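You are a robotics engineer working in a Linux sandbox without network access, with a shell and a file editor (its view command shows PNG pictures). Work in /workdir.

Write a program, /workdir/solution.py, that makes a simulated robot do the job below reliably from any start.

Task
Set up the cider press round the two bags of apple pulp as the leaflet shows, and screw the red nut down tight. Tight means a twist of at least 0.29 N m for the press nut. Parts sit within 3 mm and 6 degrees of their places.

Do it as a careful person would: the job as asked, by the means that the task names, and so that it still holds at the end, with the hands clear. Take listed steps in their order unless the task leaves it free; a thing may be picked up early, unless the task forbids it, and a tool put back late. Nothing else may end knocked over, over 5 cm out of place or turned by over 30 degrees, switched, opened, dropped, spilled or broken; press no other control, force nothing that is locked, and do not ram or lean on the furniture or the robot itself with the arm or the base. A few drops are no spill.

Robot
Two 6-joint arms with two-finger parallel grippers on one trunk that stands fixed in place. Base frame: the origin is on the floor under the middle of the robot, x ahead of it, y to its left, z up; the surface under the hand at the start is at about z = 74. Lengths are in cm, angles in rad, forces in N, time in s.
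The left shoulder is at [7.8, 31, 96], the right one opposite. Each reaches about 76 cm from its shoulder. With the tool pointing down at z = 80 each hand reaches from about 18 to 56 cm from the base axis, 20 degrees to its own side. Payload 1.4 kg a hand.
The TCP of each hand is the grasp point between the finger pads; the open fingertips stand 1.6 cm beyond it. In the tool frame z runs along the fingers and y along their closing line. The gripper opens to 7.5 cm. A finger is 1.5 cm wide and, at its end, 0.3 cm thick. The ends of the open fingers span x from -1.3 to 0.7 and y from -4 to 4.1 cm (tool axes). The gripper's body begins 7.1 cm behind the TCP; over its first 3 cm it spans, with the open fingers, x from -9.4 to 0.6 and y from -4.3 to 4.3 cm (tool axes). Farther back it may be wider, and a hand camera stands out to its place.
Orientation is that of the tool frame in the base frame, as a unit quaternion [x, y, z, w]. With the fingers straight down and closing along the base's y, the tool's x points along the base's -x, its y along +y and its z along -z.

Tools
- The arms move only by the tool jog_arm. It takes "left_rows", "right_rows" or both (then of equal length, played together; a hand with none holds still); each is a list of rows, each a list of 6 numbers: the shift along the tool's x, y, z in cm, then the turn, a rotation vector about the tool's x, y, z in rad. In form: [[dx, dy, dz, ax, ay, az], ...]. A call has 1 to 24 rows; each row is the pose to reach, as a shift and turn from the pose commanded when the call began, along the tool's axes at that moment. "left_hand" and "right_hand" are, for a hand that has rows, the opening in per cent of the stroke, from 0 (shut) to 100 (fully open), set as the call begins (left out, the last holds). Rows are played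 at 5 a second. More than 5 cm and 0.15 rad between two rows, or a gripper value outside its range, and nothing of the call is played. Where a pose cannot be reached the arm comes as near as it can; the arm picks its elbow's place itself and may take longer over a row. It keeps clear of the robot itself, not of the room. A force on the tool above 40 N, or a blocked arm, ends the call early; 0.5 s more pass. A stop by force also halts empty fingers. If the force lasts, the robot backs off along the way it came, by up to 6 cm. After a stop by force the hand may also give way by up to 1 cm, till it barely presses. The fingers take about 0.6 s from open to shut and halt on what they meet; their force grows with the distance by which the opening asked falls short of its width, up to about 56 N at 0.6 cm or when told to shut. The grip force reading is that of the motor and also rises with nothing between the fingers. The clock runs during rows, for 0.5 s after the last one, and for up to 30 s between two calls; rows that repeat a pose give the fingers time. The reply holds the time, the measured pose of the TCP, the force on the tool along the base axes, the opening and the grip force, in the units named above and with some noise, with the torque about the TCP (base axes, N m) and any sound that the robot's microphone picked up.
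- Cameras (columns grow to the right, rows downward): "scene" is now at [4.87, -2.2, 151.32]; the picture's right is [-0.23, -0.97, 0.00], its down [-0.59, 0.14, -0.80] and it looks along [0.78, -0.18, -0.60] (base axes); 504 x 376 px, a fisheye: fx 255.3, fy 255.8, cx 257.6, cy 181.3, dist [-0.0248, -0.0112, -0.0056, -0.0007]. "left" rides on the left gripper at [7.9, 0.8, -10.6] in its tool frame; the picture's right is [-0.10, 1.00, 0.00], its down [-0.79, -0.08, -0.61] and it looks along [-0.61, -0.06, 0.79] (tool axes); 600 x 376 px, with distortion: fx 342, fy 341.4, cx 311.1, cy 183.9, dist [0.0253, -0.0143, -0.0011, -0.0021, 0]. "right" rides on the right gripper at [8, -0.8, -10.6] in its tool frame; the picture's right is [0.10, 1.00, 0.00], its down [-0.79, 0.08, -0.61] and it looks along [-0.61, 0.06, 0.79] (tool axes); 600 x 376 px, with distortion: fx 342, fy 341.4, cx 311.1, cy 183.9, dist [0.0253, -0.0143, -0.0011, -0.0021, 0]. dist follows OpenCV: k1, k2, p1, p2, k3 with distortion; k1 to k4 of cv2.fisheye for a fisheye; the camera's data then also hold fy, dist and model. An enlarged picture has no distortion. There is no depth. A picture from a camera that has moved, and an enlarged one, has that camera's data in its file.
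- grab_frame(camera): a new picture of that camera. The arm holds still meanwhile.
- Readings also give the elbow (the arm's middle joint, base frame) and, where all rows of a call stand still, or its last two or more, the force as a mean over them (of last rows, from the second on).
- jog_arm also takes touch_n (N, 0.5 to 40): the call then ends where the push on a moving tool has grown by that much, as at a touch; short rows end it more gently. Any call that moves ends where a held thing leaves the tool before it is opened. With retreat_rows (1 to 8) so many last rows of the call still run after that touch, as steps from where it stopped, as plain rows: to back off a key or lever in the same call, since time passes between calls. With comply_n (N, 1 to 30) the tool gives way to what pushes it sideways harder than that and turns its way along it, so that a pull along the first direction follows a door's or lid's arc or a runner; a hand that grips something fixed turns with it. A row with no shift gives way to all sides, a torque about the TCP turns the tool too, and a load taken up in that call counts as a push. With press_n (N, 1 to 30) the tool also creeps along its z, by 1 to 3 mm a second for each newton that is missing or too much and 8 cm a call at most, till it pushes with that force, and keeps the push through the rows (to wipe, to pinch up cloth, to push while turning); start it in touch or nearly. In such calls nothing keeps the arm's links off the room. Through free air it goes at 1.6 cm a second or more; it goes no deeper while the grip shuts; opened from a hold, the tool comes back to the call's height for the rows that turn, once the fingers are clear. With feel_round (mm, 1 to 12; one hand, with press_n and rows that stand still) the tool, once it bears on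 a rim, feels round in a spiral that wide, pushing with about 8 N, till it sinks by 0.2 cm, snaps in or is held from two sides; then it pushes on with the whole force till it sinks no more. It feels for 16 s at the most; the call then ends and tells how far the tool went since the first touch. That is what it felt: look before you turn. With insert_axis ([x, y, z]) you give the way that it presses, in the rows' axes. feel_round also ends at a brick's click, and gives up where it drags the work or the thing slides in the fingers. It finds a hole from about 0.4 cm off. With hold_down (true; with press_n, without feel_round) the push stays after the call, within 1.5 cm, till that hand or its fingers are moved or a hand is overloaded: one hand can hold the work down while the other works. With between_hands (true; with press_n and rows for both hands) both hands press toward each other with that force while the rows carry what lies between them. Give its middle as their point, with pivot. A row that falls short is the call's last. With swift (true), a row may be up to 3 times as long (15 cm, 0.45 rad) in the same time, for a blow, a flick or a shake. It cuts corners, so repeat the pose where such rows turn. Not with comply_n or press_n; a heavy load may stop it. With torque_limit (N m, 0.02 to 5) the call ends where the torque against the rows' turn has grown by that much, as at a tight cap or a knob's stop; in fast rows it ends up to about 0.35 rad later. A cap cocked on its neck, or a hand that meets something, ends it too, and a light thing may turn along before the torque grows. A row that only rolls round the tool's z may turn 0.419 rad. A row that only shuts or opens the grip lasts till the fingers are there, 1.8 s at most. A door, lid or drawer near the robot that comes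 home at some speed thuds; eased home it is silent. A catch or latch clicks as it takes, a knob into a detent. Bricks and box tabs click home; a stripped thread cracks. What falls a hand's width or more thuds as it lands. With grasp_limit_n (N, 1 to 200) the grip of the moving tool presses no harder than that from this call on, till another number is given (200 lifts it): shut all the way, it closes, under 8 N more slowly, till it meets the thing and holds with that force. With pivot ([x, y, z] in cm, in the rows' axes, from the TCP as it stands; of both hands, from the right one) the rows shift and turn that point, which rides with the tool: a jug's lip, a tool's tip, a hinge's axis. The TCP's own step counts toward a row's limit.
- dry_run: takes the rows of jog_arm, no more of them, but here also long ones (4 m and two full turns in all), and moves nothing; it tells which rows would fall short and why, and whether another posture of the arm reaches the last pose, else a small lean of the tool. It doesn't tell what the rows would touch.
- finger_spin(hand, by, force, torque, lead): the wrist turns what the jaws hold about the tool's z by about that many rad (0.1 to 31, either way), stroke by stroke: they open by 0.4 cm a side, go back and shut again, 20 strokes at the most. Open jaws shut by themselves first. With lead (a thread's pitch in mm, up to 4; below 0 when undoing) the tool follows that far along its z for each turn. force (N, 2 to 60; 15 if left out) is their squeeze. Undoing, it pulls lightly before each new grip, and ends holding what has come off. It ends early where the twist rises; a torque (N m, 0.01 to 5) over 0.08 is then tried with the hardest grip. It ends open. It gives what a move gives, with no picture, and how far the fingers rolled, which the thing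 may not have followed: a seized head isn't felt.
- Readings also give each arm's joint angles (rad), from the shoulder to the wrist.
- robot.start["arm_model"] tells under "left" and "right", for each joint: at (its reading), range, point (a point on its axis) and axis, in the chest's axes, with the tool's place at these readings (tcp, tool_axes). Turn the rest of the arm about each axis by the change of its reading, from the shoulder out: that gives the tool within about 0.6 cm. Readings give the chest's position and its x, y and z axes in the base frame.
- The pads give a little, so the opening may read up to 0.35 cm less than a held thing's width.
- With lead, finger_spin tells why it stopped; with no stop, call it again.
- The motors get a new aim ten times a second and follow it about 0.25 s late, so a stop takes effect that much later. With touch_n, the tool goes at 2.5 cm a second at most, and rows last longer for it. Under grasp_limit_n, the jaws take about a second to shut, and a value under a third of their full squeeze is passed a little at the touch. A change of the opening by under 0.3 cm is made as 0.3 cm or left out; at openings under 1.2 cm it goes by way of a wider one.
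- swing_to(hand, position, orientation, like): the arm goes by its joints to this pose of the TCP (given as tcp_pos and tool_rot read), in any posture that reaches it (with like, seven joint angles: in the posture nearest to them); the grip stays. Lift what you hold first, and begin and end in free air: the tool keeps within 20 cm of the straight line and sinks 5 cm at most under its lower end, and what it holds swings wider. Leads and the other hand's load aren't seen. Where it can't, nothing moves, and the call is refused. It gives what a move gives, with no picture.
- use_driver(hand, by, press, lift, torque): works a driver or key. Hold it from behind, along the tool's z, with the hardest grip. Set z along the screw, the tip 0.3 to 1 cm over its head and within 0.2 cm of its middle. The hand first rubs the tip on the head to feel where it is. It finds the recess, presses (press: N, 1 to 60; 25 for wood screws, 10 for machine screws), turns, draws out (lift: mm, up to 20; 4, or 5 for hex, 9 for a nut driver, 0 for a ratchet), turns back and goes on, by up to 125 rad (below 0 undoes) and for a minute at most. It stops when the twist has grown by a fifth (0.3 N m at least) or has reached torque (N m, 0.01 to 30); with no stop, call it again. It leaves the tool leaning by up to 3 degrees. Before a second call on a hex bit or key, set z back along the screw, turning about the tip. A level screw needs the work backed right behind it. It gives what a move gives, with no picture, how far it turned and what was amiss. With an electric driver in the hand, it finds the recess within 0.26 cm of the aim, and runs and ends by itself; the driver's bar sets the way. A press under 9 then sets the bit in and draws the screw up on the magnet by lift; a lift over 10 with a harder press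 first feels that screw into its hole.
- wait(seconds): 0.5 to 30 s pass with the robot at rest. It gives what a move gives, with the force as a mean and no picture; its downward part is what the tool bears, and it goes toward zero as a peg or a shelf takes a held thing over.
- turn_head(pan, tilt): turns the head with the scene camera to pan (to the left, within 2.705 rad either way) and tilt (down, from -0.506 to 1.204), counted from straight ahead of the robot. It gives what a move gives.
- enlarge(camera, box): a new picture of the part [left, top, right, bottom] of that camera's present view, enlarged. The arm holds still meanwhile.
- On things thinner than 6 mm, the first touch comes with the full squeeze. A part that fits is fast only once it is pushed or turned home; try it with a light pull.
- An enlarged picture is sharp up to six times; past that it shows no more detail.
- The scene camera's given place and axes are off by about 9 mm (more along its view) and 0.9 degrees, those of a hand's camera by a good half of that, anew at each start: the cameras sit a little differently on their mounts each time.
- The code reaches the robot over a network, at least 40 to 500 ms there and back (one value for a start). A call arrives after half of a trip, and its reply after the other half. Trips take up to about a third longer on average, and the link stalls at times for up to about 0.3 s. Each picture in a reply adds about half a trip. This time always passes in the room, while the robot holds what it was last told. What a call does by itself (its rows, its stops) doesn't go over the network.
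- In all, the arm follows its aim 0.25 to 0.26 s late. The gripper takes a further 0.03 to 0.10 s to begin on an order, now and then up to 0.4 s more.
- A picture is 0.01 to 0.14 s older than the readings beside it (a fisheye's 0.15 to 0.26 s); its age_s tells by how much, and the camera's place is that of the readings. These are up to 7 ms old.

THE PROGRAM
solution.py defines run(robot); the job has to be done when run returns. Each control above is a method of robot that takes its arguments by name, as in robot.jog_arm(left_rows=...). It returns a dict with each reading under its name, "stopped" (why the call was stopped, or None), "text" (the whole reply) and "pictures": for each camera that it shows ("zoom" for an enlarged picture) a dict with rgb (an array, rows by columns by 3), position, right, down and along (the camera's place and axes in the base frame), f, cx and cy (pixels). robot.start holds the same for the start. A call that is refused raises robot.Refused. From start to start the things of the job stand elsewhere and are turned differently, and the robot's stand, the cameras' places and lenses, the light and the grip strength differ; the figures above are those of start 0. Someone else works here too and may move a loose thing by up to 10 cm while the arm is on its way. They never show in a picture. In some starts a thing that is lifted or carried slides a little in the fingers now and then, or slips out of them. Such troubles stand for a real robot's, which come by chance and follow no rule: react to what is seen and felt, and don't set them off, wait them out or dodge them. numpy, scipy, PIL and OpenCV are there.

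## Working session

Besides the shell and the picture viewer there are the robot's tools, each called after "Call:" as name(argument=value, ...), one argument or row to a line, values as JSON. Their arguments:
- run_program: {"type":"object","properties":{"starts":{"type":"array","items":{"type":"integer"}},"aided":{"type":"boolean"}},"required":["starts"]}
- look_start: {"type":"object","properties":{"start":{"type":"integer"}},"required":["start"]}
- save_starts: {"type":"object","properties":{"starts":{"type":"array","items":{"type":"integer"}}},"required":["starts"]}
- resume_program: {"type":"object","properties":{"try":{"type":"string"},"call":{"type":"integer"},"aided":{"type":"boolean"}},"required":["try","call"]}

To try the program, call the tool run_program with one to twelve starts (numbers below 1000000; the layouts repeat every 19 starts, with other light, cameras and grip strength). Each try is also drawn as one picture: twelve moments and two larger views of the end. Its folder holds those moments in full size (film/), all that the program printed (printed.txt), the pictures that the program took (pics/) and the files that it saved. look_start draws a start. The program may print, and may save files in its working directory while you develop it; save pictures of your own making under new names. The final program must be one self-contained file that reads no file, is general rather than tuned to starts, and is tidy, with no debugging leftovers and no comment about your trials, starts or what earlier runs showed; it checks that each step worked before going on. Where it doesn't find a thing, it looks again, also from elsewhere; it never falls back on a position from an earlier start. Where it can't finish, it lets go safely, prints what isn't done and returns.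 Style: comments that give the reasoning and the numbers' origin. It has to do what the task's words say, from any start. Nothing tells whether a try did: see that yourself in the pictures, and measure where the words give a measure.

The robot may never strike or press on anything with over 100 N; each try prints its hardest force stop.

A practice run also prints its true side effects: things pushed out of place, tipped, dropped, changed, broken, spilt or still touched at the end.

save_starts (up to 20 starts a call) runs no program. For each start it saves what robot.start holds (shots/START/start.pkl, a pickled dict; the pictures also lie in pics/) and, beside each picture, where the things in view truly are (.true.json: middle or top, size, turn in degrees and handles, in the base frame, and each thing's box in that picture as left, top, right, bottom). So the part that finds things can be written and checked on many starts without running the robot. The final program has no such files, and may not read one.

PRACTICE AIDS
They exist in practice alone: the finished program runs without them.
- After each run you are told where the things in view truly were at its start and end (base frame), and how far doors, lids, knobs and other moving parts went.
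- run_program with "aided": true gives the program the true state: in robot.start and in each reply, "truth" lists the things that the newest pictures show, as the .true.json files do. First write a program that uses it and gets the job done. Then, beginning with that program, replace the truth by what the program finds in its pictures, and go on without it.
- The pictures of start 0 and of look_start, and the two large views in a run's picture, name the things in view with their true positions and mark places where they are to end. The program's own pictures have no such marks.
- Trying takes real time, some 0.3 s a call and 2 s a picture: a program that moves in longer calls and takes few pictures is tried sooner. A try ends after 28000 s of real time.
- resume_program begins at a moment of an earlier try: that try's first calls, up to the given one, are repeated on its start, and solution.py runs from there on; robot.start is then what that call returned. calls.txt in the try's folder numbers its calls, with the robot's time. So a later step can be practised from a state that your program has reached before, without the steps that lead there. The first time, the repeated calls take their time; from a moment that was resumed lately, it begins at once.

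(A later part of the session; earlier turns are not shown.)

```bash
cd /workdir && cat src/b_view.py
```

```text
# --------------------------------------------------------------------------
# Pictures, and fitting shapes to the edges in them
# --------------------------------------------------------------------------

DIRECTIONS = 12     # edge directions told apart in the coarse search, 15 degrees each


def camera_pose(picture):
    axes = np.array([picture["right"], picture["down"], picture["along"]]).T
    return pose(Rotation.from_matrix(axes).as_matrix(), picture["position"])


def sample(image, uv):
    """Bilinear values of an image at pixel places of any shape."""
    places = uv.reshape(-1, 2).astype(np.float32)
    padded = np.resize(places, (len(places) // 1000 + 1, 1000, 2))   # remap limits each side's length
    values = cv2.remap(image, padded, None, cv2.INTER_LINEAR, borderMode=cv2.BORDER_REPLICATE)
    return values.reshape((-1,) + image.shape[2:])[:len(places)].reshape(uv.shape[:-1] + image.shape[2:])


class View:
    """A picture freed of distortion, with its edges, taken by the camera at a node."""

    def __init__(self, picture, camera):
        self.camera = camera
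        self.f = np.array([picture["f"], picture.get("fy", picture["f"])])
        self.centre = np.array([picture["cx"], picture["cy"]])
        rgb = picture["rgb"]
        if picture.get("model") == "radial":
            K = np.array([[self.f[0], 0, self.centre[0]], [0, self.f[1], self.centre[1]], [0, 0, 1]])
            maps = cv2.initUndistortRectifyMap(K, np.array(picture["dist"]), None, K,
                                               rgb.shape[1::-1], cv2.CV_32FC1)
            rgb = cv2.remap(rgb, *maps, cv2.INTER_CUBIC, borderMode=cv2.BORDER_REPLICATE)
        self.rgb, self.size = rgb, np.array(rgb.shape[1::-1])
        self.smooth = cv2.GaussianBlur(rgb.astype(np.float32), (0, 0), 0.9)
        self._find_edges()

    def _find_edges(self):
        # The root of the brightness evens out edges in light and in shadow. Colour
        # differences count double: they tell things apart, where shadows change only brightness.
        r, g, b = np.moveaxis(np.sqrt(self.smooth + 10), 2, 0)
        self.channels = np.dstack([(r + g + b) / 3, (r - b), (r + b) / 2 - g])
        self.dx = cv2.Scharr(self.channels, cv2.CV_32F, 1, 0) / 32
        self.dy = cv2.Scharr(self.channels, cv2.CV_32F, 0, 1) / 32
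        xx, yy, xy = dot(self.dx, self.dx), dot(self.dy, self.dy), dot(self.dx, self.dy)
        xx, yy, xy = (cv2.GaussianBlur(m, (0, 0), 0.7) for m in (xx, yy, xy))
        strength = np.sqrt(np.hypot(xx - yy, 2 * xy))
        angle = np.arctan2(2 * xy, xx - yy) / 2
        # Most of a picture is plain, so its lower quartile of gradients measures the grain.
        self.floor = max(0.05, 3.0 * float(np.percentile(strength, 25)))
        grid = np.dstack(np.meshgrid(*(np.arange(n, dtype=np.float32) for n in self.size)))
        step = np.dstack([np.cos(angle), np.sin(angle)])
        # On a mottled surface, such as the bags' cloth, an edge has to stand out from the mottling.
        mottling = cv2.medianBlur((40 * np.minimum(strength / self.floor, 1.5)).astype(np.uint8), 15) / 40
        ridge = strength > self.floor * np.maximum(1, 2.3 * mottling)
        for side in (-1, 1):
            ridge &= strength >= cv2.remap(strength, grid + side * step, None, cv2.INTER_LINEAR)
        self.ridge, self.angle = ridge, angle

    def distances(self):
        """For each edge direction, every pixel's distance to the nearest such edge, in quarter pixels."""
        maps = []
        for k in range(DIRECTIONS):
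            alike = np.cos(2 * (self.angle - k * np.pi / DIRECTIONS)) > np.cos(2 * rad(17))
            distance = cv2.distanceTransform((~(self.ridge & alike)).astype(np.uint8), cv2.DIST_L2, 3)
            maps.append(np.rint(4 * np.minimum(distance, 63)).astype(np.uint8))
        return np.array(maps).ravel()

    def colours(self):
        """Coarse colour masks. They are taken relative to the table's wood, which cancels a colour cast."""
        r, g, b = np.moveaxis(np.log(self.smooth + 8), 2, 0)
        brown = (r - b > 0.35) & (r - 2 * g + b < 0.25) & (g > 4.2)
        r, g, b = (c - np.median(c[brown] if brown.any() else c) for c in (r, g, b))
        warmth, redness = r - b, r - 2 * g + b
        wood, light = (warmth > -0.33) & (redness < 0.3), (warmth > -0.72) | (g > 0.6)
        masks = dict(red=redness > 0.35, wood=wood, table=(np.abs(warmth) < 0.33) & (np.abs(redness) < 0.22),
                     oak=wood | ((warmth > -0.56) & (g > 0.35)),      # its tops are often overexposed
                     pale=light & (warmth < 0.15) & (g > -0.9), cloth=light & (warmth < -0.15) & (g > -1.2),
                     grey=(warmth < -0.35) & (g < 0.4))
        return {name: mask.ravel() for name, mask in masks.items()}

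    def without(self, claimed):
        """The same view, less the edges that are explained already."""
        rest = copy.copy(self)
        rest.ridge = self.ridge & (claimed == 0)
        vars(rest).pop("distances", None)
        return rest

    def frozen(self):
        """The same view, with the camera staying where it is now."""
        still = copy.copy(self)
        still.camera = copy.copy(self.camera)
        still.camera.hang_on(None)
        return still

    def pixel(self, uv):
        u, v = ((uv[..., k] + 0.5).astype(np.int32).clip(0, self.size[k] - 1) for k in (0, 1))
        return v * int(self.size[0]) + u

    def edge_distance(self, uv, normals):
        k = np.rint(np.arctan2(normals[..., 1], normals[..., 0]) * DIRECTIONS / np.pi).astype(int)
        return self.distances.take(k % DIRECTIONS * self.size.prod() + self.pixel(uv)).astype(np.float32) / 4

    def in_picture(self, p):
        """The pixels of points that are given in the camera's frame."""
        depth = np.maximum(p[..., 2], 0.5)
        return np.stack([p[..., k] / depth * float(self.f[k]) + float(self.centre[k]) for k in (0, 1)], -1)

    def project(self, points):
        return self.in_picture(apply(inv(self.camera.world), points))

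    def rays(self, uv):
        xy = (uv - self.centre) / self.f
        return np.concatenate([xy, np.ones_like(xy[..., :1])], -1) @ self.camera.world[:3, :3].T

    def on_level(self, uv, z):
        """Where the sight lines through these pixels meet the level z."""
        eye, rays = self.camera.world[:3, 3], self.rays(uv)
        return eye + rays * ((z - eye[2]) / rays[..., 2:])

    def inside(self, uv, margin=3):
        x, y = np.moveaxis((uv + [0, margin] - self.centre) / self.f, -1, 0)
        return ((uv > margin) & (uv < self.size - 1 - margin)).all(-1) & (y < np.polyval(self.camera.sill[::-1], x))

    def first_hit(self, rays, bodies):
        """For each ray, how far it gets, and which of the bodies stops it (-1: none)."""
        eye = self.camera.world[:3, 3]
        hits = [np.full(len(rays), 1e9)]
        for body in bodies:
            local = inv(body.world)
            hits.append(body.shape.entry(local[:3, :3] @ eye + local[:3, 3], rays @ local[:3, :3].T))
        return np.min(hits, axis=0), np.argmin(hits, axis=0) - 1


class Outline:
    """The edge samples of one body that show in one view."""

    def __init__(self, view, body, blockers, clip=True):
        self.view, self.body, self.blockers = view, body, blockers
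        self.index = np.arange(len(body.shape.edges))
        keep = self.update() & (view.inside(self.uv) | (not clip))
        if body.kind and body.kind.sunk:
            keep &= self.points[:, 2] > body.kind.sunk * (abs(body.world[2, 2]) > 0.9)
        if keep.any():
            # The solids have sharp edges, which stand 0.41 radii proud of rounded ones. The test
            # is made outside them, so that no edge hides behind its own faces.
            proud = 0.05 + 0.45 * np.minimum(body.shape.edges[:, 12:13], 1.0)
            rays = (self.points + proud * self.outward - view.camera.world[:3, 3])[keep]
            reach, _ = view.first_hit(rays, blockers)
            keep[keep] = reach > 1 - 0.1 / np.linalg.norm(rays, axis=1)
        self.index = self.index[keep]
        self.update()

    def update(self):
        """Projects the samples anew; returns which of them face the camera."""
        view, T, E = self.view, self.body.world, self.body.shape.edges[self.index]
        camera = view.camera.world
        axis = apply(T, E[:, :3])
        along, face_a, face_b = (E[:, k:k + 3] @ T[:3, :3].T for k in (3, 6, 9))
        sight = unit(axis - camera[:3, 3])
        radius = E[:, 12:13]
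        lean = radius[:, 0] / np.linalg.norm(axis - camera[:3, 3], axis=1)
        front_a, front_b = dot(face_a, sight) < -lean, dot(face_b, sight) < -lean
        self.silhouette = front_a != front_b
        middle, across = unit(face_a + face_b), np.cross(along, sight)
        side = unit(across) * np.sign(dot(across, middle))[:, None]
        self.outward = np.where(self.silhouette[:, None], side, middle)
        self.points = axis + radius * self.outward
        p = apply(inv(camera), self.points)
        depth = np.maximum(p[:, 2:], 1e-3)
        self.uv = p[:, :2] / depth * view.f + view.centre
        # slope: pixels moved for each cm that a point moves in the world
        self.slope = (camera[:3, :2].T - (p[:, :2] / depth)[..., None] * camera[:3, 2]) \
            * (view.f / depth)[..., None]
        tangent = unit(dot(self.slope, along[:, None]))
        self.normals = tangent[:, ::-1] * [1, -1]
        away = np.where(self.silhouette[:, None], side, face_b)
        self.normals *= np.where(dot(self.normals, dot(self.slope, away[:, None])) < 0, -1, 1)[:, None]
        self.shade = E[:, 14]
        seen = self.silhouette | (front_a & front_b & (E[:, 13] > 0))
        return seen & (p[:, 2] > 2) & (np.linalg.norm(across, axis=1) > 0.25)

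    def motion(self, node):
        """Pixels that each sample moves for a small shift and turn of a node, in its own axes."""
        sign = int(self.body.rides_on(node)) - int(self.view.camera.rides_on(node))
        T = node.world
        lever = np.cross((self.points - T[:3, 3])[:, None], self.slope)
        return sign * np.concatenate([self.slope @ T[:3, :3], lever @ T[:3, :3]], -1)

    def match(self, window):
        """The offset (px) along each normal to the best edge within about `window`, and its weight."""
        view = self.view
        steps = np.arange(-np.ceil(2 * window + 1), np.ceil(2 * window + 1) + 0.1, 0.5)
        uv = self.uv[:, None] + self.normals[:, None] * steps[:, None]
        dx, dy = sample(view.dx, uv), sample(view.dy, uv)
        nx, ny = self.normals[:, 0, None, None], self.normals[:, 1, None, None]
        rise = dx * nx + dy * ny
        across = np.linalg.norm(rise, axis=-1)
        along = np.linalg.norm(dx * ny - dy * nx, axis=-1)
        before, here, after = across[:, :-2], across[:, 1:-1], across[:, 2:]
        peak = (here >= before) & (here > after) & (here > view.floor) & (along[:, 1:-1] < 0.6 * here)
        # Shade is judged in green, in which steel and the red pan differ most.
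        peak &= (rise[:, 1:-1, 0] - rise[:, 1:-1, 2] * 2 / 3) * self.shade[:, None] <= 0
        merit = peak * here / (here + 3 * view.floor) * np.exp(-0.5 * (steps[1:-1] / window) ** 2)
        rows, best = np.arange(len(uv)), merit.argmax(1)
        a, b, c = before[rows, best], here[rows, best], after[rows, best]
        offset = steps[1:-1][best] + 0.25 * ((a - c) / np.minimum(a - 2 * b + c, -1e-9)).clip(-1, 1)
        return offset, peak[rows, best] * b / (b + view.floor)

    def found(self):
        """Which samples have an edge of the picture right on them."""
        if not len(self.index):
            return np.zeros(0, bool)
        scale = np.linalg.norm(self.slope, axis=-1).mean()
        within = 1.5 + min(1.5, scale * self.body.kind.uneven) if self.body.kind else 1.5
        offset, weight = self.match(within)
        return (weight > 0) & (np.abs(offset) < within)


def spread(shift_cm, turn_deg, T=np.eye(4), pivot=None):
    """A prior: how far a node may be off, along and about its own axes (one sigma).

    With the node's pose T in some frame given, the numbers are meant along that frame's
    axes instead, and with a pivot, the turns are about that point of the frame.
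    """
    sigmas = np.r_[np.ones(3) * shift_cm, rad(np.ones(3) * turn_deg)]
    motions = np.eye(6)
    if pivot is not None:
        motions[:3, 3:] = np.cross(np.eye(3), T[:3, 3] - pivot).T
    return (np.kron(np.eye(2), T[:3, :3].T) @ motions * sigmas)[:, sigmas > 0]


def root(covariance):
    """The spread that has this covariance."""
    values, vectors = np.linalg.eigh(covariance)
    return (vectors * np.sqrt(values.clip(0)))[:, values > 1e-10]


def search(outlines, node, prior, tries=1500):
    """Moves a node to where its outlines best lie on edges, anywhere within the prior.

    Random poses are scored, the best kept and varied, with ever less slack.
    """
    outlines = [o for o in outlines if len(o.index)]
    total = sum(len(o.index) for o in outlines)
    if total < 8:
        return
    rng = np.random.default_rng(0)
    thin = max(1, round(total / 250))
    motions = [(o.motion(node)[::thin] @ prior).astype(np.float32) for o in outlines]
    pixels = np.sqrt(np.mean(np.concatenate(motions) ** 2) * 2 * prior.shape[1])
    best, scale = np.zeros((1, prior.shape[1])), 1.2
    while True:
        slack = max(1.2, 0.22 * scale * pixels)
        tried = best[rng.integers(len(best), size=tries)] + scale * rng.normal(size=(tries, prior.shape[1]))
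        tried = np.r_[best, tried].astype(np.float32)
        score = np.zeros(len(tried))
        for o, motion in zip(outlines, motions):
            uv = o.uv[::thin].astype(np.float32) + np.tensordot(tried, motion, (1, 2))
            score += (1 / (1 + (o.view.edge_distance(uv, o.normals[::thin]) / slack) ** 2)).sum(1)
        score = score * thin / total - 0.004 * (tried ** 2).sum(1)
        best = tried[np.argsort(-score)[:40]]
        if scale * pixels < 1.5:
            break
        scale *= 0.62
    node.T = node.T @ from_row(prior @ best[0])
    for o in outlines:
        o.update()


def refine(outlines, priors, means=None, windows=(3.0, 2.0, 1.5, 1.2, 1.0)):
    """Least-squares fit of several nodes at once; returns each node's remaining covariance.

    priors maps a node to its spread, means to the pose about which that spread holds.
    """
    outlines = [o for o in outlines if len(o.index)]
    nodes = list(priors)
    ends = np.cumsum([priors[n].shape[1] for n in nodes])
    state = np.concatenate([np.linalg.pinv(priors[n]) @ to_row(inv((means or {}).get(n, n.T)) @ n.T)
                            for n in nodes])
    for window in windows:
        information, pull = np.eye(len(state)), -state
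        for o in outlines:
            offset, weight = o.match(window)
            # Neighbouring samples share their errors, so each counts as if good to 1.5 px only.
            weight = weight / (1 + (offset / (0.7 * window)) ** 2) ** 2 / 1.5 ** 2
            J = np.hstack([dot(np.swapaxes(o.motion(n) @ priors[n], 1, 2), o.normals[:, None])
                           for n in nodes])
            # Blur and glare swell or shrink a whole outline by about 0.5 px; that must not pass for nearness.
            swell = weight * o.silhouette
            weighted = J * weight[:, None] - np.outer(swell, swell @ J) / (swell.sum() + 1 / 0.5 ** 2)
            information += weighted.T @ J
            pull += weighted.T @ offset
        step = np.linalg.solve(information, pull)
        state = state + step
        for node, part in zip(nodes, np.split(step, ends[:-1])):
            node.T = node.T @ from_row(priors[node] @ part)
        for o in outlines:
            o.update()
    covariance = np.linalg.inv(information)
    return {n: priors[n] @ covariance[b - priors[n].shape[1]:b, b - priors[n].shape[1]:b] @ priors[n].T
            for n, b in zip(nodes, ends)}


def agreement(outlines):
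    """The share of the samples that lie on an edge, and how many samples there are."""
    found = np.concatenate([o.found() for o in outlines] + [np.zeros(0, bool)])
    return (found.mean() if len(found) else 0.0), len(found)
```

```bash
cd /workdir && cat src/c_parts.py
```

```text
# --------------------------------------------------------------------------
# The parts of the press. Their sizes are fitted to enlarged pictures of them;
# each part's origin is the middle of its box, with z up as it sits in the press.
# --------------------------------------------------------------------------

TABLE = 74.0            # the table's top
TRAY = TABLE + 0.4      # the floor of the trays
PAN_FLOOR = 3.3         # heights in the pan's frame: origin on the table under the spindle,
SLOT_TOP = 4.82         # y towards the tab
SPINDLE_TOP = 19.7
THREAD_START = 18.95     # where the nut's underside comes to rest before it is turned
SLOT_RING = 7.12        # the middle of the slots, from the spindle


def pan_shape():
    s = Shape(0.4)
    s.cylinder(11.2, 0, PAN_FLOOR - 0.02, rims=()).cylinder(11.23, PAN_FLOOR, 5.09, bore=10.89, rims=())
    s.arc(11.23, 5.09, 1)
    s.arc(10.89, 5.09, 1, -1)
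    s.shade = 1
    for k in range(10):
        frame = flat(yaw=rad(36 * k))
        for y in (SLOT_RING - 0.8, SLOT_RING + 0.8):
            s.box((-1.7, y - 0.13, PAN_FLOOR), (1.7, y + 0.13, SLOT_TOP), frame=frame, edges=None)
            for side in (-1, 1):    # blur makes a bright wall look a little thicker than it is
                s.line((-1.7, y + side * 0.17, SLOT_TOP), (1.7, y + side * 0.17, SLOT_TOP),
                       EZ, side * EY, frame=frame)
        s.box((-0.35, 6.83, PAN_FLOOR), (0.35, 8.16, SLOT_TOP), frame=flat(yaw=rad(36 * k + 18)), edges="top")
    s.shade = 0
    s.cylinder(0.7, PAN_FLOOR, SPINDLE_TOP - 0.4, rims=(-1,))
    s.cylinder(0.56, SPINDLE_TOP - 0.4, SPINDLE_TOP, rims=(1,))
    s.box((-2.22, 11.1, 4.5), (2.22, 13.05, 4.9), edges="top")
    s.cylinder(0.65, 11.2, 13.0, frame=pose(rot(np.pi / 2 * EX), (0, 0, 3.94)), rims=(1,))
    return s.finish(21)


def bag_shape():
    """A round cushion, cut flat 1 cm from its axis and domed above and below."""
    rings = []
    for z, r, chord in ((0, 4.2, 2.2), (0.45, 5.62, 1.12), (1.45, 5.82, 1.0),
                        (5.0, 5.85, 0.98), (6.2, 5.7, 1.13), (6.5, 4.2, 2.2)):
        a = np.linspace(np.arcsin(chord / r), np.pi - np.arcsin(chord / r), 13)
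        rings.append(np.c_[0.985 * r * np.cos(a), r * np.sin(a) - 3.4, np.full(13, z - 3.25)])
    return Shape(0.4).loft(rings).hull(rings).finish(7.5)


def hoop_shape():
    s = Shape(0.4)
    s.cylinder(8.45, 0.6, 0.9, bore=6.89, rims=(1,)).cylinder(8.45, -0.9, 0.9, bore=8.1, rims=())
    s.arc(8.45, -0.9, -1)
    return s.finish(8.6)


def board_shape():
    s = Shape().half_disc(6.26, 0.9, -0.75, 0.75, frame=shift(y=-3.55))
    return s.box((-0.81, -1.7, 0.75), (0.81, 1.72, 2.55), 0.08).finish(7)


def nut_shape():
    s = Shape(0.2).cylinder(1.66, -1.38, 1.38, bore=0.755)
    for side in (-1, 1):
        s.cylinder(0.545, 1.6, 4.95, radius=0.2, frame=pose(rot(side * np.pi / 2 * EY), 0.52 * EZ), rims=(1,))
    return s.finish(5.2)


def box_shape(size, radius=0.0, bore=None):
    half = np.array(size) / 2
    return Shape().box(-half, half, radius, bore).finish(np.linalg.norm(half))


def surface_points(shape, spacing=0.45):
    """Points on a shape's edges, about evenly spread: they stand for it in clearance tests."""
    E = shape.edges
    points = E[:, :3] + unit(E[:, 6:9] + E[:, 9:12]) * E[:, 12:13]
    return points[np.unique(np.rint(points / spacing), axis=0, return_index=True)[1]]


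PAD = np.array([-0.3, 0.0, 0.9])    # the middle of the finger pads, in the tool's frame
PAD_SPOTS = np.array([(x, 0, z) for x in np.arange(0.3, -1.4, -0.4) for z in np.arange(1.3, -0.4, -0.4) if x > z - 1.9])


def pinches(width, axis, sites, frames=(np.eye(4),), angles=np.arange(0, 360, 12)):
    """Grips that close along an axis of the part: the tool's pose on it, the width, and a cost.

    sites: where the pads' middle may lie, each with its cost. angles: from where round that axis the fingers may come.
    """
    grips = []
    for frame, (*site, cost), y, angle in itertools.product(frames, sites, (axis, -axis), rad(angles)):
        z = rot(angle * axis) @ -(EZ if abs(axis[2]) < 0.5 else EX)
        grips.append((frame @ pose(np.c_[np.cross(y, z), y, z], site) @ shift(*-PAD), width, cost))
    return grips


def ring(step):
    return [turned(about_z=angle) for angle in np.arange(0, 360, step)]


class Kind:
    """What is known of one sort of part.

    colour: which of a view's colour masks its pixels pass.
    rests: the ways it can lie, the usual one first, each with the angle after which it looks the same again.
    perches: tilts from which it topples into the usual rest.
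    alike: the turns that leave it as it is.
    uneven: by how much (cm) its true outline may stray from the shape's.
    hollow: whether one looks through it at its middle.
    sunk: the level up to which a holder may hide it while it stands.
    """

    def __init__(self, name, count, shape, colour, rests, alike=(np.eye(4),), grips=(),
                 perches=(), uneven=0.0, hollow=False, sunk=None):
        self.name, self.count, self.shape, self.colour = name, count, shape, colour
        self.rests = [(shift(z=height) @ turned(*turn), period) for turn, height, period in rests]
        self.alike, self.uneven, self.hollow, self.sunk = np.array(alike), uneven, hollow, sunk
        self.points = surface_points(shape)
        self.perches = [(shift(z=-apply(T, self.points)[:, 2].min()) @ T, 360) for T in perches]
        if grips:
            self.grips, self.widths, self.costs = map(np.array, zip(*grips))

    def all_round(self, rests, least_step=7.2):
        """The rests in all turns about the upright, so close that no point is more than about 0.3 cm off."""
        poses = []
        for rest, period in rests:
            width = np.linalg.norm(apply(rest, self.points)[:, :2], axis=1).max()
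            poses += [flat(yaw=yaw) @ rest for yaw in np.arange(0, rad(period), max(0.6 / width, rad(least_step)))]
        return poses

    def leanings(self):
        """The ways it can lean on something, some 14 degrees apart; the golden angle spreads them evenly."""
        heights, turns = np.linspace(0.98, -0.1, 300), 2.39996 * np.arange(300)
        ups, rests = [rest[2, :3] for rest, _ in self.rests], []
        for up in np.c_[np.sqrt(1 - heights[:, None] ** 2) * np.c_[np.cos(turns), np.sin(turns)], heights]:
            if (self.alike[:, :3, :3] @ up @ np.transpose(ups)).max() < np.cos(rad(12)):
                ups.append(up)
                R = rot(unit(np.cross(up, EZ)) * np.arccos(up[2]))
                rests.append((pose(R, -(self.points @ up).min() * EZ), 360))
        return rests


UPRIGHT, ON_FRONT, ON_BACK, ON_SIDE = (0, 0, 0), (90, 0, 0), (-90, 0, 0), (0, 90, 0)
BOX_TURNS = [np.eye(4), turned(180, 0, 0), turned(0, 180, 0), turned(0, 0, 180)]
BOTH_ENDS = [np.eye(4), turned(0, 0, 180)]
NEARLY_LEVEL = np.r_[64:81:4, -80:-63:4]

PAN = Kind("pan", 1, pan_shape(), "red", [], hollow=True,
           grips=[grip for grip in pinches(0.34, EY, [(0, 11.06, 4.75, 0)], ring(9)) if grip[0][2, 2] < -0.7])
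BAG = Kind("bag", 2, bag_shape(), "cloth", [(UPRIGHT, 3.25, 360), (ON_FRONT, 2.4, 180), (ON_BACK, 2.45, 180)],
           [np.eye(4), turned(0, 180, 0)], uneven=0.1,
           # By its shape, it falls the wrong way from 34 degrees towards its flat side, and from 43 towards its round one.
           perches=[turned(27, 0, 0), turned(-34, 0, 0)],
           grips=[grip for x, width in ((0, 4.85), (1.2, 4.8), (2.2, 4.6), (3.0, 4.3), (3.6, 3.95))
                  for grip in pinches(width, EY, [(side * x, width / 2 - 2.4, z, 0.5 * x + 0.4 * z)
                                                  for side in {1, -1 if x else 1} for z in (0.9, 1.6)],
                                      [np.eye(4), turned(0, 180, 0)])]
           # On its flat or its round side, it can only be taken by its top and bottom.
           + pinches(6.4, EZ, [(0, -1.4, 0, 1.0), (0, 1.6, 0, 1.0), (2.4, 0.4, 0, 2.0), (-2.4, 0.4, 0, 2.0)]))
STAVE = Kind("stave", 10, box_shape((3.45, 1.2, 9.0), 0.15), "oak",
             [(UPRIGHT, 4.5, 180), (ON_FRONT, 0.6, 180), (ON_SIDE, 1.725, 180)], BOX_TURNS,
             pinches(1.2, EY, [(0, 0, 3.2, 0), (-0.8, 0, 3.6, 0.5), (0.8, 0, 3.6, 0.5)], BOX_TURNS[:2])
             + pinches(3.45, EX, [(0, 0, 3.4, 1.0), (0, 0, 3.9, 1.5), (0, 0.35, 2.8, 2), (0, -0.35, 2.8, 2),
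                                  (0, 0.55, 4.0, 2.5), (0, -0.55, 4.0, 2.5)], BOX_TURNS[:2])
             # At the end of its reach, a hand lies nearly level and gets only the stave's tip.
             + pinches(3.45, EX, [(0, y, 4.2, 3) for y in (-0.6, 0, 0.6)], BOX_TURNS[:2], NEARLY_LEVEL)
             + pinches(1.2, EY, [(x, 0, 4.2, 3) for x in (-1.3, 1.3)], BOX_TURNS[:2], NEARLY_LEVEL),
             sunk=TRAY + 1.4)
HOOP = Kind("hoop", 1, hoop_shape(), "grey", [(UPRIGHT, 0.9, 1)], ring(20),
            pinches(1.56, EY, [(0, 7.67, 0.9, 0)], ring(20)), hollow=True)
BOARD = Kind("half board", 2, board_shape(), "pale", [(UPRIGHT, 0.75, 360)],
             grips=pinches(1.62, EX, [(0, 0, 1.85, 0), (0, -0.9, 1.85, 0.4), (0, 0.9, 1.85, 0.6),
                                      (0, 0, 2.2, 1.0), (0, -0.8, 2.2, 1.2)])
             + pinches(3.42, EY, [(0, 0, 1.85, 0.8)]))
BLOCK = Kind("block", 2, box_shape((2.4, 8.57, 3.0), 0.08), "oak",
             [(UPRIGHT, 1.5, 180), (ON_SIDE, 1.2, 180), (ON_FRONT, 4.285, 180)], BOX_TURNS,
             pinches(2.4, EX, [(0, y, z, 0.2 * y + z - 0.4) for y in (0, 2, 3.3) for z in (0.4, 1.1, 1.45)], BOX_TURNS)
             + pinches(3.0, EZ, [(0, y, 0, 1.0) for y in (-3, 0, 3)]))
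CROSS = Kind("drilled block", 1, box_shape((10.4, 4.04, 2.15), bore=0.785), "pale",
             [(UPRIGHT, 1.075, 180), (ON_FRONT, 2.02, 180), (ON_SIDE, 5.2, 180)], BOX_TURNS,
             pinches(4.04, EY, [(x, 0, 0.15, 0.3 * x) for x in (0, 2.2, 4.0)], BOX_TURNS)
             + pinches(2.15, EZ, [(x, 0, 0, 1.0) for x in (-3, 3)]), hollow=True)
WASHER = Kind("washer", 1, Shape(0.2).cylinder(1.98, -0.465, 0.465, bore=0.78).finish(2.1), "grey",
              [(UPRIGHT, 0.465, 1)], ring(20), pinches(3.96, EY, [(0, 0, 0.45, 0), (0, 0, 0.6, 0.5)], ring(20)[:9]),
              hollow=True)
NUT = Kind("nut", 1, nut_shape(), "red", [(UPRIGHT, 1.38, 180)], BOTH_ENDS,
           [(turned(about_z=skew) @ T, width, abs(skew) / 30) for skew in (0, -15, 15, -28, 28)
            for T, width, _ in pinches(3.32, EY, [(0, 0, 0.2, 0)])], hollow=True)
KINDS = (HOOP, BAG, BOARD, CROSS, BLOCK, STAVE, NUT, WASHER)


class Place:
    """Where a part is to go, in the frame of `base`.

    way_in: offsets in the place's own axes, by which the part comes to stand just over its seat.
    led: whether a slot or the spindle leads it from there on.
    drop: how far over its seat it is let go. Pressed down, the soft arm would slide it aside.
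    graze: by how much the fingers may come closer to the press than is usual.
    turns: the turns of the part that will do.
    widest: the widest grip that holds the part truly enough.
    topples: whether the part is let go tilted; then the fingers leave along themselves, as one is under it.
    """

    widest, topples = np.inf, False

    def __init__(self, kind, T, way_in, base=None, led=False, drop=0.0, graze=0.0, turns=None, widest=np.inf):
        self.kind, self.T, self.way_in, self.base = kind, T, way_in, base
        self.led, self.drop, self.graze, self.widest = led, drop, graze, widest
        self.turns = kind.alike if turns is None else np.array(turns)
        self.thing = None
        self.leeway = 0.3 if led or kind is HOOP else 0.15     # what is led can't be off by more than its play

    @property
    def world(self):
        return self.T if self.base is None else self.base.world @ self.T

    def error(self, thing):
        """How far (cm) and by what angle a thing is off this place; its height is known to 1 mm only."""
        offset = inv(self.world) @ thing.world
        angle = tilt_of(offset) if len(self.turns) > 4 else gap(self.turns, offset)[1].min()
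        return np.linalg.norm(np.r_[offset[:2, 3], max(abs(offset[2, 3]) - 0.1, 0)]), angle

    def filled(self, leeway=0.0):
        if self.thing is None or self.thing.parent is not self.base:
            return False
        distance, angle = self.error(self.thing)
        return self.kind is NUT or (distance < max(self.leeway, leeway) and angle < rad(4.5))   # the nut has yet to go down


def leaflet_steps(pan):
    """The leaflet's steps 2 to 10, each a list of places; step 1 is the pan itself.

    Each part stands on the one before it, so the heights add up from the pan's floor.
    """
    bags, boards, blocks, cross, washer = PAN_FLOOR + np.cumsum([0.03, 6.51, 1.53, 3.06, 2.22])

    def places(kind, angles, x, y, z, *way_in, **options):
        return [Place(kind, turned(about_z=angle) @ shift(x, y, z), way_in, pan, **options) for angle in angles]

    def on_spindle(kind, foot, **options):
        rise = SPINDLE_TOP - foot
        return places(kind, [0], 0, 0, foot + kind.rests[0][0][2, 3], (0, 0, rise + 1.5), (0, 0, rise + 0.4),
                      led=True, **options)

    def staves(first):
        rise = SLOT_TOP - PAN_FLOOR
        # Held by its narrow sides, a stave isn't squared by the pads, and would miss its slot or shove a bag.
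        return places(STAVE, first + 36 * np.arange(5), 0, SLOT_RING, PAN_FLOOR + 4.5,
                      (0, 2.0, rise + 1.8), (0, 0, rise + 0.45), led=True, widest=2.0)

    return [places(BAG, (0, 180), 0, 3.4, bags + 3.25, (0, 1.5, 3.8), (0, 0, 2.2), drop=0.22),
            staves(0), staves(180),
            # The inner finger would land on a stave and tip it, so the hoop is let go as its skirt gets round them.
            places(HOOP, [0], 0, 0, PAN_FLOOR + 8.45, (0, 0, 10.8), (0, 0, 2.1), drop=1.1),
            # Behind the spindle, a board can only be reached with the spindle between the fingers.
            places(BOARD, (0, 180), 0, 3.54, boards + 0.75, (0, 1.5, 4.6), (0, 0, 3.3), drop=0.25, graze=0.3),
            places(BLOCK, (0, 180), 2.8, 0, blocks + 1.5, (0.7, 0, 3.4), (0, 0, 2.0), drop=0.22),
            on_spindle(CROSS, cross, drop=0.25), on_spindle(WASHER, washer, drop=0.25),
            on_spindle(NUT, THREAD_START, turns=ring(20))]
```

```bash
cd /workdir && cat src/d_survey.py
```

```text
# --------------------------------------------------------------------------
# Finding the things on the table
# --------------------------------------------------------------------------

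def fisheye_box(picture, low, high):
    """The box in a fisheye picture whose enlargement shows these tangents of the viewing angles."""
    ab = np.dstack(np.meshgrid(*np.linspace(low, high, 5).T))
    r = np.maximum(np.linalg.norm(ab, axis=-1, keepdims=True), 1e-9)
    bent = np.arctan(r) * np.polyval(np.r_[picture["dist"][::-1], 1], np.arctan(r) ** 2)
    uv = ab * bent / r * [picture["f"], picture["fy"]] + [picture["cx"], picture["cy"]]
    box = [uv[:, 0, 0].max(), uv[0, :, 1].max(), uv[:, -1, 0].min(), uv[-1, :, 1].min()]
    return np.clip(np.rint(box), 0, picture["rgb"].shape[1::-1] * 2).astype(int).tolist()


def stitch(tiles, low, high, f=1120.0):
    """One picture from several enlargements; they share their axes, so each is only scaled and shifted."""
    size = tuple(np.rint(f * np.subtract(high, low)).astype(int))
    centre = -f * np.array(low)
    total = np.zeros(size[::-1] + (4,), np.float32)
    for tile in tiles:
        scale = f / tile["f"]
        M = np.c_[scale * np.eye(2), centre - scale * np.array([tile["cx"], tile["cy"]])]
        # Weights that fade towards each tile's border leave no seams.
        fade = np.outer(*(np.minimum(np.arange(n) + 1, n - np.arange(n)) for n in tile["rgb"].shape[:2]))
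        weight = cv2.warpAffine(fade.astype(np.float32), M, size)[..., None] + 1e-6
        rgb = cv2.warpAffine(tile["rgb"], M, size, flags=cv2.INTER_CUBIC, borderMode=cv2.BORDER_REPLICATE)
        total += weight * np.dstack([rgb, np.ones_like(weight)])
    rgb = np.rint(total[..., :3] / total[..., 3:]).astype(np.uint8)
    return dict(tiles[0], rgb=rgb, f=f, fy=f, cx=centre[0], cy=centre[1])


SURE = 0.6      # a quality that chance fits to clutter or to the leaflet's drawings don't reach
LIKELY = 0.44   # and one that they seldom do
WORK_AREA = np.array([[16.0, -62.0], [86.0, 62.0]])     # as much of the table as the arms can reach


def scan(view, kind, attitudes, area, level, most, play=0.22):
    """Slides a part's outline over a level in each attitude; returns the poses that fit best, to within `play` cm."""
    step, cells = 1.45 * play, 44               # in patches, over each of which the same edges of the part show
    patches = np.ceil((area[1] - area[0]) / (step * cells)).astype(int)
    offsets = (np.indices((cells, cells)).reshape(2, -1).T - (cells - 1) / 2) * step
    camera, colour = view.camera.world, view.colours[kind.colour]
    moved = (offsets @ camera[:2, :3]).astype(np.float32)
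    node, peaks = Node(np.eye(4), kind=kind), []
    for i, j in np.ndindex(*patches):
        middle = area[0] + (np.array([i, j]) * cells + (cells - 1) / 2) * step
        within = (middle + offsets < area[1]).all(1)
        best, best_attitude = np.zeros(cells * cells), np.zeros(cells * cells, int)
        for k, attitude in enumerate(attitudes):
            node.T = shift(*middle, level) @ attitude
            centres = view.in_picture(apply(inv(camera), node.T[None, :3, 3]).astype(np.float32) + moved)
            alive = np.flatnonzero(within & view.inside(centres) & (colour[view.pixel(centres)] | kind.hollow))
            if not len(alive):
                continue
            outline = Outline(view, node, [node], clip=False)
            order = np.random.default_rng(0).permutation(len(outline.index))[:80]
            points = apply(inv(camera), outline.points[order]).astype(np.float32)
            slack = np.float32(play * view.f[0] / max(points[:, 2].mean(), 5))
            score, excused = np.zeros(cells * cells), crowded(outline, slack)[order]
            for first, last in ((0, 7), (7, 20), (20, 80)):     # most places are given up early
                normals = outline.normals[order[first:last]].astype(np.float32)
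                uv = view.in_picture(points[first:last] + moved[alive, None])
                near = 1 / (1 + (view.edge_distance(uv, normals) / slack) ** 2)
                if first:
                    near *= plain(view, uv, normals, slack, colour, excused[first:last])
                score[alive] += near.sum(1) / len(order)
                alive = alive[score[alive] * len(order) > 0.27 * last]
            best_attitude[score > best] = k
            best = np.maximum(best, score)
        highest = cv2.dilate(best.reshape(cells, cells), np.ones((5, 5))).ravel()
        peaks += [(best[cell], shift(*middle + offsets[cell], level) @ attitudes[best_attitude[cell]])
                  for cell in np.flatnonzero((best == highest) & (best > 0.25))]
    return [T for _, T in sorted(peaks, key=lambda peak: -peak[0])[:most]]


def crowded(outline, slack):
    """Which samples have another edge of their own part close inside them."""
    inner = outline.uv - 2.2 * slack * outline.normals
    offsets = outline.uv[None] - inner[:, None]
    beside = np.abs(dot(offsets, outline.normals[:, None])) < 1.5 * slack
    alike = np.abs(outline.normals @ outline.normals.T) > 0.9
    return (beside & alike & (np.linalg.norm(offsets, axis=-1) < 3 * slack)).any(1)


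def plain(view, uv, normals, slack, colour, excused):
    """Just inside a true outline lies the part's colour, and no second edge; in clutter, edges are everywhere."""
    inner = uv - 2.2 * slack * normals
    clear = np.clip(view.edge_distance(inner, normals) / (1.5 * slack), 0.85 * excused, 1)
    return (0.3 + 0.7 * colour[view.pixel(inner)]) * (0.2 + 0.8 * clear)


def quality(outline, claimed=None):
    """How well a part explains the picture, from 0 to 1; edges claimed by other parts don't count."""
    view, normals = outline.view, outline.normals
    colour = view.colours[outline.body.kind.colour]
    weights = outline.found() * plain(view, outline.uv, normals, 2.2, colour, crowded(outline, 2.2))
    if claimed is not None:
        weights *= claimed.ravel()[view.pixel(outline.uv)] == 0
    # Shares are taken in the best and the worst direction, so that long parallel edges alone don't pass.
    # The few extra samples in the divisor count against a part of which little shows.
    worst, best = np.sort(np.linalg.eigvals(np.linalg.solve(
        normals.T @ normals + 3 * np.eye(2), normals.T @ (normals * weights[:, None]))).real)
    fit = 0.7 * worst + 0.3 * best
    return fit * distinctness(outline) if fit > 0.3 else 0.7 * fit


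def distinctness(outline):
    """A part differs from what is behind it, unlike a plank; and its faces are blank, unlike the leaflet."""
    view, uv, normals = outline.view, outline.uv, outline.normals
    step = np.linalg.norm(sample(view.channels, uv + 3.5 * normals) - sample(view.channels, uv - 3.5 * normals), axis=1)
    contrast = np.minimum(step, 1)[outline.silhouette].sum() / max(outline.silhouette.sum(), 1)
    inner = uv[::2, None] + np.linspace(0.2, 0.8, 4)[:, None] * (np.roll(uv, len(uv) // 3, 0) - uv)[::2, None]
    inner = inner.reshape(-1, 2)
    inner = inner[np.linalg.norm(inner[:, None] - uv, axis=-1).min(1) > 4]
    inner = inner[view.first_hit(view.rays(inner), outline.blockers)[1] == outline.blockers.index(outline.body)]
    marked = view.ridge.ravel()[view.pixel(inner[:, None] + np.indices((3, 3)).reshape(2, -1).T - 1)].any(1)
    return contrast * (1 - 2 * np.clip(marked.sum() / (len(marked) + 5) - 0.1, 0, 0.4))


def claim(outline, claimed):
    for uv, normal in zip(*(a[outline.found()] for a in (outline.uv, outline.normals))):
        ends = np.rint(uv + np.outer([-2.5, 2.5], normal[::-1] * [1, -1])).astype(int)
        cv2.line(claimed, ends[0], ends[1], 1, 3)


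def overlap(a, b):
    """How deep two parts reach into each other."""
    T = inv(a.world) @ b.world
    if np.linalg.norm(T[:3, 3]) > a.shape.reach + b.shape.reach:
        return 0.0
    # Points drawn in by a fifth also tell when two outlines coincide.
    return -min(one.shape.distance(apply(X, other.kind.points * scale)).min()
                for one, other, X in ((a, b, T), (b, a, inv(T)))
                for scale in ((1,) if other.kind.hollow else (1, 0.8, 0.3)))


def settle(view, node, others, prior):
    """Fits a part to a view, with the others in the way; returns its outline."""
    mean = node.T
    search([Outline(view, node, others + [node])], node, prior, tries=300)
    outline = Outline(view, node, others + [node])
    refine([outline], {node: prior}, {node: mean}, (2.0, 1.5, 1.0))
    return outline


def best_turn(view, node, others, prior, turns):
    """A narrow part looks much alike over a range of turns: tries these (degrees), and keeps the closest fit."""
    fits, start = [], node.T
    for turn in rad(turns):
        node.T = pose(rot(turn) @ start[:3, :3], start[:3, 3])
        outline = settle(view, node, others, prior)
        if len(outline.index):
            offset, weight = outline.match(1.0)
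            fits.append((((weight > 0) / (1 + (offset / 0.7) ** 2) - 0.45).sum(), node.T))
    node.T = max(fits, key=lambda fit: fit[0])[1] if fits else start
    return Outline(view, node, others + [node])


def level_under(view, node, others):
    """The level of a tray or of the table, by the colour of the ground round a part's foot; in doubt, between them."""
    points, eye = apply(node.T, node.kind.points), view.camera.world[:3, 3]
    foot = points[points[:, 2] < points[:, 2].min() + 0.4]
    ground = foot + 0.7 * unit((foot - node.T[:3, 3]) * [1, 1, 0])
    ground = ground[view.first_hit(ground - eye, others + [node])[0] > 0.995]
    wood = view.colours["wood"][view.pixel(view.project(ground))]
    return np.interp(wood.sum() / (len(wood) + 1), (0.15, 0.6), (TRAY, TABLE))


def land(view, node, level, supports=()):
    """Slides a part along its line of sight, to the nearest pose in which the level or one of the supports bears it."""
    sight = unit(node.T[:3, 3] - view.camera.world[:3, 3])
    points = apply(node.T, node.kind.points)
    slides = (points[:, 2].min() - level) / max(-sight[2], 0.2) - np.arange(0, 22 if supports else 0.1, 0.2)
    points = (points + slides[:, None, None] * sight).reshape(-1, 3)
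    free = np.ones(len(slides), bool)
    for body in supports:
        if np.linalg.norm(np.cross(body.world[:3, 3] - node.T[:3, 3], sight)) < body.shape.reach + node.shape.reach:
            free &= body.shape.distance(apply(inv(body.world), points), 0.1).reshape(len(slides), -1).min(1) > -0.2
    slide = min(slides[free & ~np.r_[False, free[:-1]]], key=abs, default=0.0)
    node.T = shift(*slide * sight) @ node.T


class Finder:
    """Looks in a view for the parts that aren't among the known bodies, of which the pan is the first.

    phantoms: poses at which a hand has looked for a part in vain.
    fallen: whether lying and leaning parts count too, and those that have come to lie on the press.
    """

    def __init__(self, view, known, phantoms, area, fallen=False):
        self.view, self.known, self.phantoms, self.fallen = view, list(known), phantoms, fallen
        self.claimed = np.zeros(view.size[::-1], np.uint8)
        for body in known:
            claim(Outline(view, body, known), self.claimed)
        self.turns = 13 * (np.indices((3, 3, 3)).reshape(3, -1).T - 1) if fallen \
            else np.outer([0, -12, 12, -25, 25, -40, 40], EZ)
        self.trials, unclaimed = [], view.without(self.claimed)
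        for kind in filter(self.missing, KINDS):
            groups = [(kind.all_round([rest]), 24 + 3 * self.missing(kind), 0.22)
                      for rest in kind.rests[:None if fallen else 1]]
            if fallen:      # the leanings are tried coarsely, so the right one may be far down the list
                groups.append((kind.all_round(kind.leanings, 12), 250, 0.3))
            for attitudes, most, play in groups:
                guesses = scan(unclaimed, kind, attitudes, area, TRAY, most, play)
                if fallen:
                    guesses += scan(unclaimed, kind, attitudes, known[0].T[:2, 3] + [[-9.5], [9.5]], TABLE + 9, 12, play)
                for T in guesses:
                    self.try_out(Node(T, kind=kind))

    def try_out(self, node):
        view, known = self.view, self.known
        if self.fallen:
            land(view, node, level_under(view, node, known), known)
        self.judge(settle(view, node, known, self.prior(node)))
        if (self.fallen or node.kind is STAVE) and 0.25 < node.quality < 0.7:
            self.judge(best_turn(view, node, known, self.prior(node), self.turns))
        if self.fallen:
            land(view, node, level_under(view, node, known), known)
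        if node.quality > 0.2 and all(overlap(node, body) < 0.3 for body in known):
            self.trials.append(node)

    def missing(self, kind):
        return kind.count - sum(body.kind is kind for body in self.known)

    def judge(self, outline):
        node = outline.body
        node.quality = quality(outline, self.claimed)
        for T in self.phantoms:
            distance, angle = gap(node.T @ node.kind.alike, T)
            node.quality *= 0.8 if distance[0] < 1.5 and angle.min() < rad(10) else 1

    def prior(self, node):
        lean = 7 if self.fallen else 0
        return spread((0.3, 0.3, 0), (lean, lean, 6), node.T)

    @staticmethod
    def rivals(best, trials):
        """The best few distinct poses among the trials that are of one and the same part."""
        poses = []
        for node in sorted(trials, key=lambda node: -node.quality):
            if node.kind is best.kind and gap(node.T, best.T)[0] < best.shape.reach and len(poses) < 10:
                gaps = [gap(node.T @ node.kind.alike, T) for T in poses]
                if all(distance[0] > 1 or angle.min() > rad(12) for distance, angle in gaps):
                    poses.append(node.T)
        return poses

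    def accept(self, least, plausible=lambda node: True):
        """Takes the trials that are good enough, the best first."""
        view, found = self.view, []
        trials = list(filter(plausible, self.trials))
        while trials and max(node.quality for node in trials) > least:
            best = max(trials, key=lambda node: node.quality)
            best.rivals = (view.frozen(), self.rivals(best, trials)) if self.fallen else None
            found.append(best)
            self.known.append(best)
            claim(Outline(view, best, self.known), self.claimed)
            trials = [node for node in trials if self.missing(node.kind) and overlap(node, best) < 0.3]
            for node in trials:     # those near it are judged anew, as it may hide some of them
                if gap(node.T, best.T)[0] < 12:
                    outline = Outline(view, node, self.known + [node])
                    refine([outline], {node: self.prior(node)}, windows=(1.5, 1.0))
                    self.judge(outline)
        self.trials = trials
        for node in found:
            others = [body for body in self.known if body is not node]
            if self.fallen or node.kind is STAVE:
                best_turn(view, node, others, self.prior(node), self.turns)
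            land(view, node, level_under(view, node, others), others * self.fallen)
            # One view tells the distance only by what the part stands on; a fallen one may lie on a rim or a holder.
            sight = node.T[:3, :3].T @ unit(node.T[:3, 3] - view.camera.world[:3, 3])
            lean, depth = (5, 0.8) if self.fallen else (0.3, 0.2)
            node.doubt = np.c_[spread((0.15, 0.15, 0.05), (lean, lean, 4), node.T), depth * np.r_[sight, 0, 0, 0]]
        return found


def face_pan(view, pan, others):
    """The ten slots look alike, so only the tab and the spout tell which way the pan faces."""
    start, counts = pan.T, []
    for T in ring(36):
        pan.T = start @ T
        outline = Outline(view, pan, list(others) + [pan])
        counts.append((outline.found() & (np.abs(PAN.shape.edges[outline.index, 1]) > 11.4)).sum())
    counts[0] += 3      # a draw leaves it as it was
    pan.T = start @ ring(36)[np.argmax(counts)]


def find_pan(view, pan, others, level_camera):
    """Moves the pan, with what is in it, to the largest red patch; tells whether its outline fits there."""
    red = view.colours["red"].reshape(view.size[::-1]).astype(np.uint8)
    count, labels, stats, _ = cv2.connectedComponentsWithStats(cv2.morphologyEx(red, cv2.MORPH_CLOSE, np.ones((15, 15))))
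    if count < 2:
        return False
    uv = np.argwhere(labels == 1 + stats[1:, cv2.CC_STAT_AREA].argmax())[::7, ::-1]
    ground = view.on_level(uv.astype(float), TABLE + 4.5)[:, :2]
    middle = (ground.min(0) + ground.max(0)) / 2
    poses = scan(view, PAN, PAN.all_round([(np.eye(4), 36)]), middle + [[-7], [7]], TABLE, 1)
    if not poses:
        return False
    pan.T = poses[0]
    bodies = list(others) + [pan]
    # With the camera not yet levelled, the pan seems tilted, and nearer or farther than it is.
    sight = pan.T[:3, :3].T @ unit(pan.T[:3, 3] - view.camera.world[:3, 3])
    loose = np.c_[spread((0.3, 0.3, 0), (1, 1, 3)), 1.5 * np.r_[sight, 0, 0, 0]]
    prior = loose if level_camera else spread((0.3, 0.3, 0), (0, 0, 3))
    fits = []
    for turn in rad([0, -12, 12]):
        pan.T = poses[0] @ flat(yaw=turn)
        for scale in (1, 0.3):
            search([Outline(view, pan, bodies)], pan, scale * prior)
        outline = Outline(view, pan, bodies)
        refine([outline], {pan: prior})
        fits.append((agreement([outline])[0], pan.T))
    pan.T = max(fits, key=lambda fit: fit[0])[1]
    face_pan(view, pan, others)
    outline = Outline(view, pan, bodies)
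    refine([outline], {pan: prior})
    if agreement([outline])[0] < 0.55:
        return False
    if level_camera:
        eye = view.camera.T[:3, 3]
        upright = pose(rot(np.cross(pan.T[:3, 2], EZ)))
        C = shift(*eye) @ upright @ shift(*-eye)
        C = shift(z=TABLE - (C @ pan.T)[2, 3]) @ C
        view.camera.T, pan.T = C @ view.camera.T, C @ pan.T
    return True


def find_fence(view, pan, things):
    """The foot of what stands behind the work, the leaflet above all, as a row of posts.

    It is whatever isn't wood and hangs together with the picture's upper edge.
    """
    other = (~view.colours["wood"]).reshape(view.size[::-1]).astype(np.uint8)
    other = cv2.morphologyEx(other, cv2.MORPH_CLOSE, np.ones((5, 5)))
    other[int(view.project(pan.T[None, :3, 3])[0, 1]):] = 0      # what is nearer than the pan doesn't count
    for thing in [pan] + things:    # the parts and the tray round them are no part of it
        for uv in view.project(apply(thing.world, thing.kind.points[::5])):
            cv2.circle(other, np.rint(uv).astype(int), 45, 0, -1)
    labels = cv2.connectedComponents(cv2.morphologyEx(other, cv2.MORPH_OPEN, np.ones((13, 13))))[1]
    uv = np.argwhere(np.isin(labels, labels[0]) & (labels > 0))[::3, ::-1]
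    feet, fence = view.on_level(uv.astype(float), TABLE), Shape()
    ys = np.arange(-75, 30, 3.0)
    xs = [feet[np.abs(feet[:, 1] - y) < 1.5, 0].min(initial=95) for y in ys]
    for x, y in zip(grey_opening(xs, 4), ys):       # brown drawings on the leaflet would leave notches
        fence.box((x, y - 1.5, TABLE), (x + 40, y + 1.5, TABLE + 8), edges=None)
        fence.box((x + 1.5, y - 1.5, TABLE), (x + 40, y + 1.5, TABLE + 27), edges=None)    # it leans back
    return Node(np.eye(4), shape=fence.finish(200))


def find_sill(view):
    """The edge of the robot's own plate, which hides the nearest strip: the lowest line right across the panorama."""
    x = np.linspace(-0.6, 0.6, 120)
    lines = np.array(list(itertools.product(np.arange(0.42, 0.28, -0.001), np.arange(-0.05, 0.05, 0.002))))
    uv = np.stack(np.broadcast_arrays(x, lines[:, :1] + lines[:, 1:] * x), -1) * view.f + view.centre
    across = (view.edge_distance(uv, np.array([0.0, 1.0])) < 1.6).mean(1) > 0.7
    return lines[across.argmax()] - [0.002, 0] if across.any() else Node.sill


def table_edge(view, pan, farthest):
    """The x of the table's front edge: the first line nearer than `farthest` that crosses the lane between the trays."""
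    xs, ys = np.arange(farthest, farthest - 9, -0.1), pan.T[1, 3] + np.arange(-10, 10, 0.2)
    uv = view.project(np.stack(np.broadcast_arrays(xs[:, None], ys, TABLE), -1))
    lines = (view.edge_distance(uv, np.array([0.0, 1.0])) < 2.5).mean(1) > 0.7
    return xs[lines.argmax()] if lines.any() else farthest - 2


class Ground:
    """Where the table or a tray is bare, within an area that is known to be table."""

    CELL = 0.5

    def __init__(self, view, bodies, area):
        self.low = area[0]
        self.cells = np.dstack(np.meshgrid(*(np.arange(a, b, self.CELL) for a, b in area.T), indexing="ij"))
        wood = cv2.medianBlur(view.colours["table"].reshape(view.size[::-1]).astype(np.uint8), 7).ravel() > 0
        # A tray's floor is plain; its rim and its holders show edges.
        smooth = cv2.dilate(view.ridge.astype(np.uint8), np.ones((7, 7))).ravel() == 0
        # The rim may show no edge but its outer one, which is seen up to 2 cm farther out than it is.
        smooth &= cv2.dilate(wood.astype(np.uint8).reshape(view.size[::-1]), np.ones((41, 41))).ravel() == 0
        self.bare = {}
        for level, mask in ((TRAY, smooth & ~view.colours["wood"]), (TABLE, wood)):
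            points = self.points(level)
            uv = view.project(points)
            seen = view.inside(uv) & (view.first_hit(points - view.camera.world[:3, 3], bodies)[1] < 0)
            self.bare[level] = seen & mask[view.pixel(uv)]

    def points(self, level):
        return np.dstack([self.cells, np.full(self.cells.shape[:2], level)]).reshape(-1, 3)

    def spots(self, thing, rest, period):
        """The poses in which a thing would stand on bare ground with 0.6 cm to spare."""
        foot = apply(rest, thing.kind.points)[:, :2]
        foot = np.r_[foot[ConvexHull(foot).vertices], foot[::5] * 0.6, foot[::9]]
        xy = self.cells[::2, ::2].reshape(-1, 2)
        # The ground that it covers now is bare too once it is lifted, unless it stands in a holder.
        own = thing.shape.distance(apply(inv(thing.world), self.points(TRAY + 1))) < 0.9
        own &= thing.parent is None and not thing.kind.sunk
        found = []
        for level, bare in self.bare.items():
            bare = (bare | (own & (level == TRAY))).reshape(self.cells.shape[:2])
            room = cv2.distanceTransform(np.pad(bare, 1).astype(np.uint8), cv2.DIST_L2, 5) * self.CELL
            for yaw in rad(np.arange(0, period, 15)):
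                index = np.rint((xy[:, None] + foot @ rot(yaw * EZ)[:2, :2].T - self.low) / self.CELL).astype(int) + 1
                index = index.clip(0, np.array(room.shape) - 1)
                fits = xy[room[index[..., 0], index[..., 1]].min(1) > 0.6 + self.CELL / 2]
                found.append(pose(rot(yaw * EZ), np.c_[fits, np.full(len(fits), level)]) @ rest)
        return np.concatenate(found)
```

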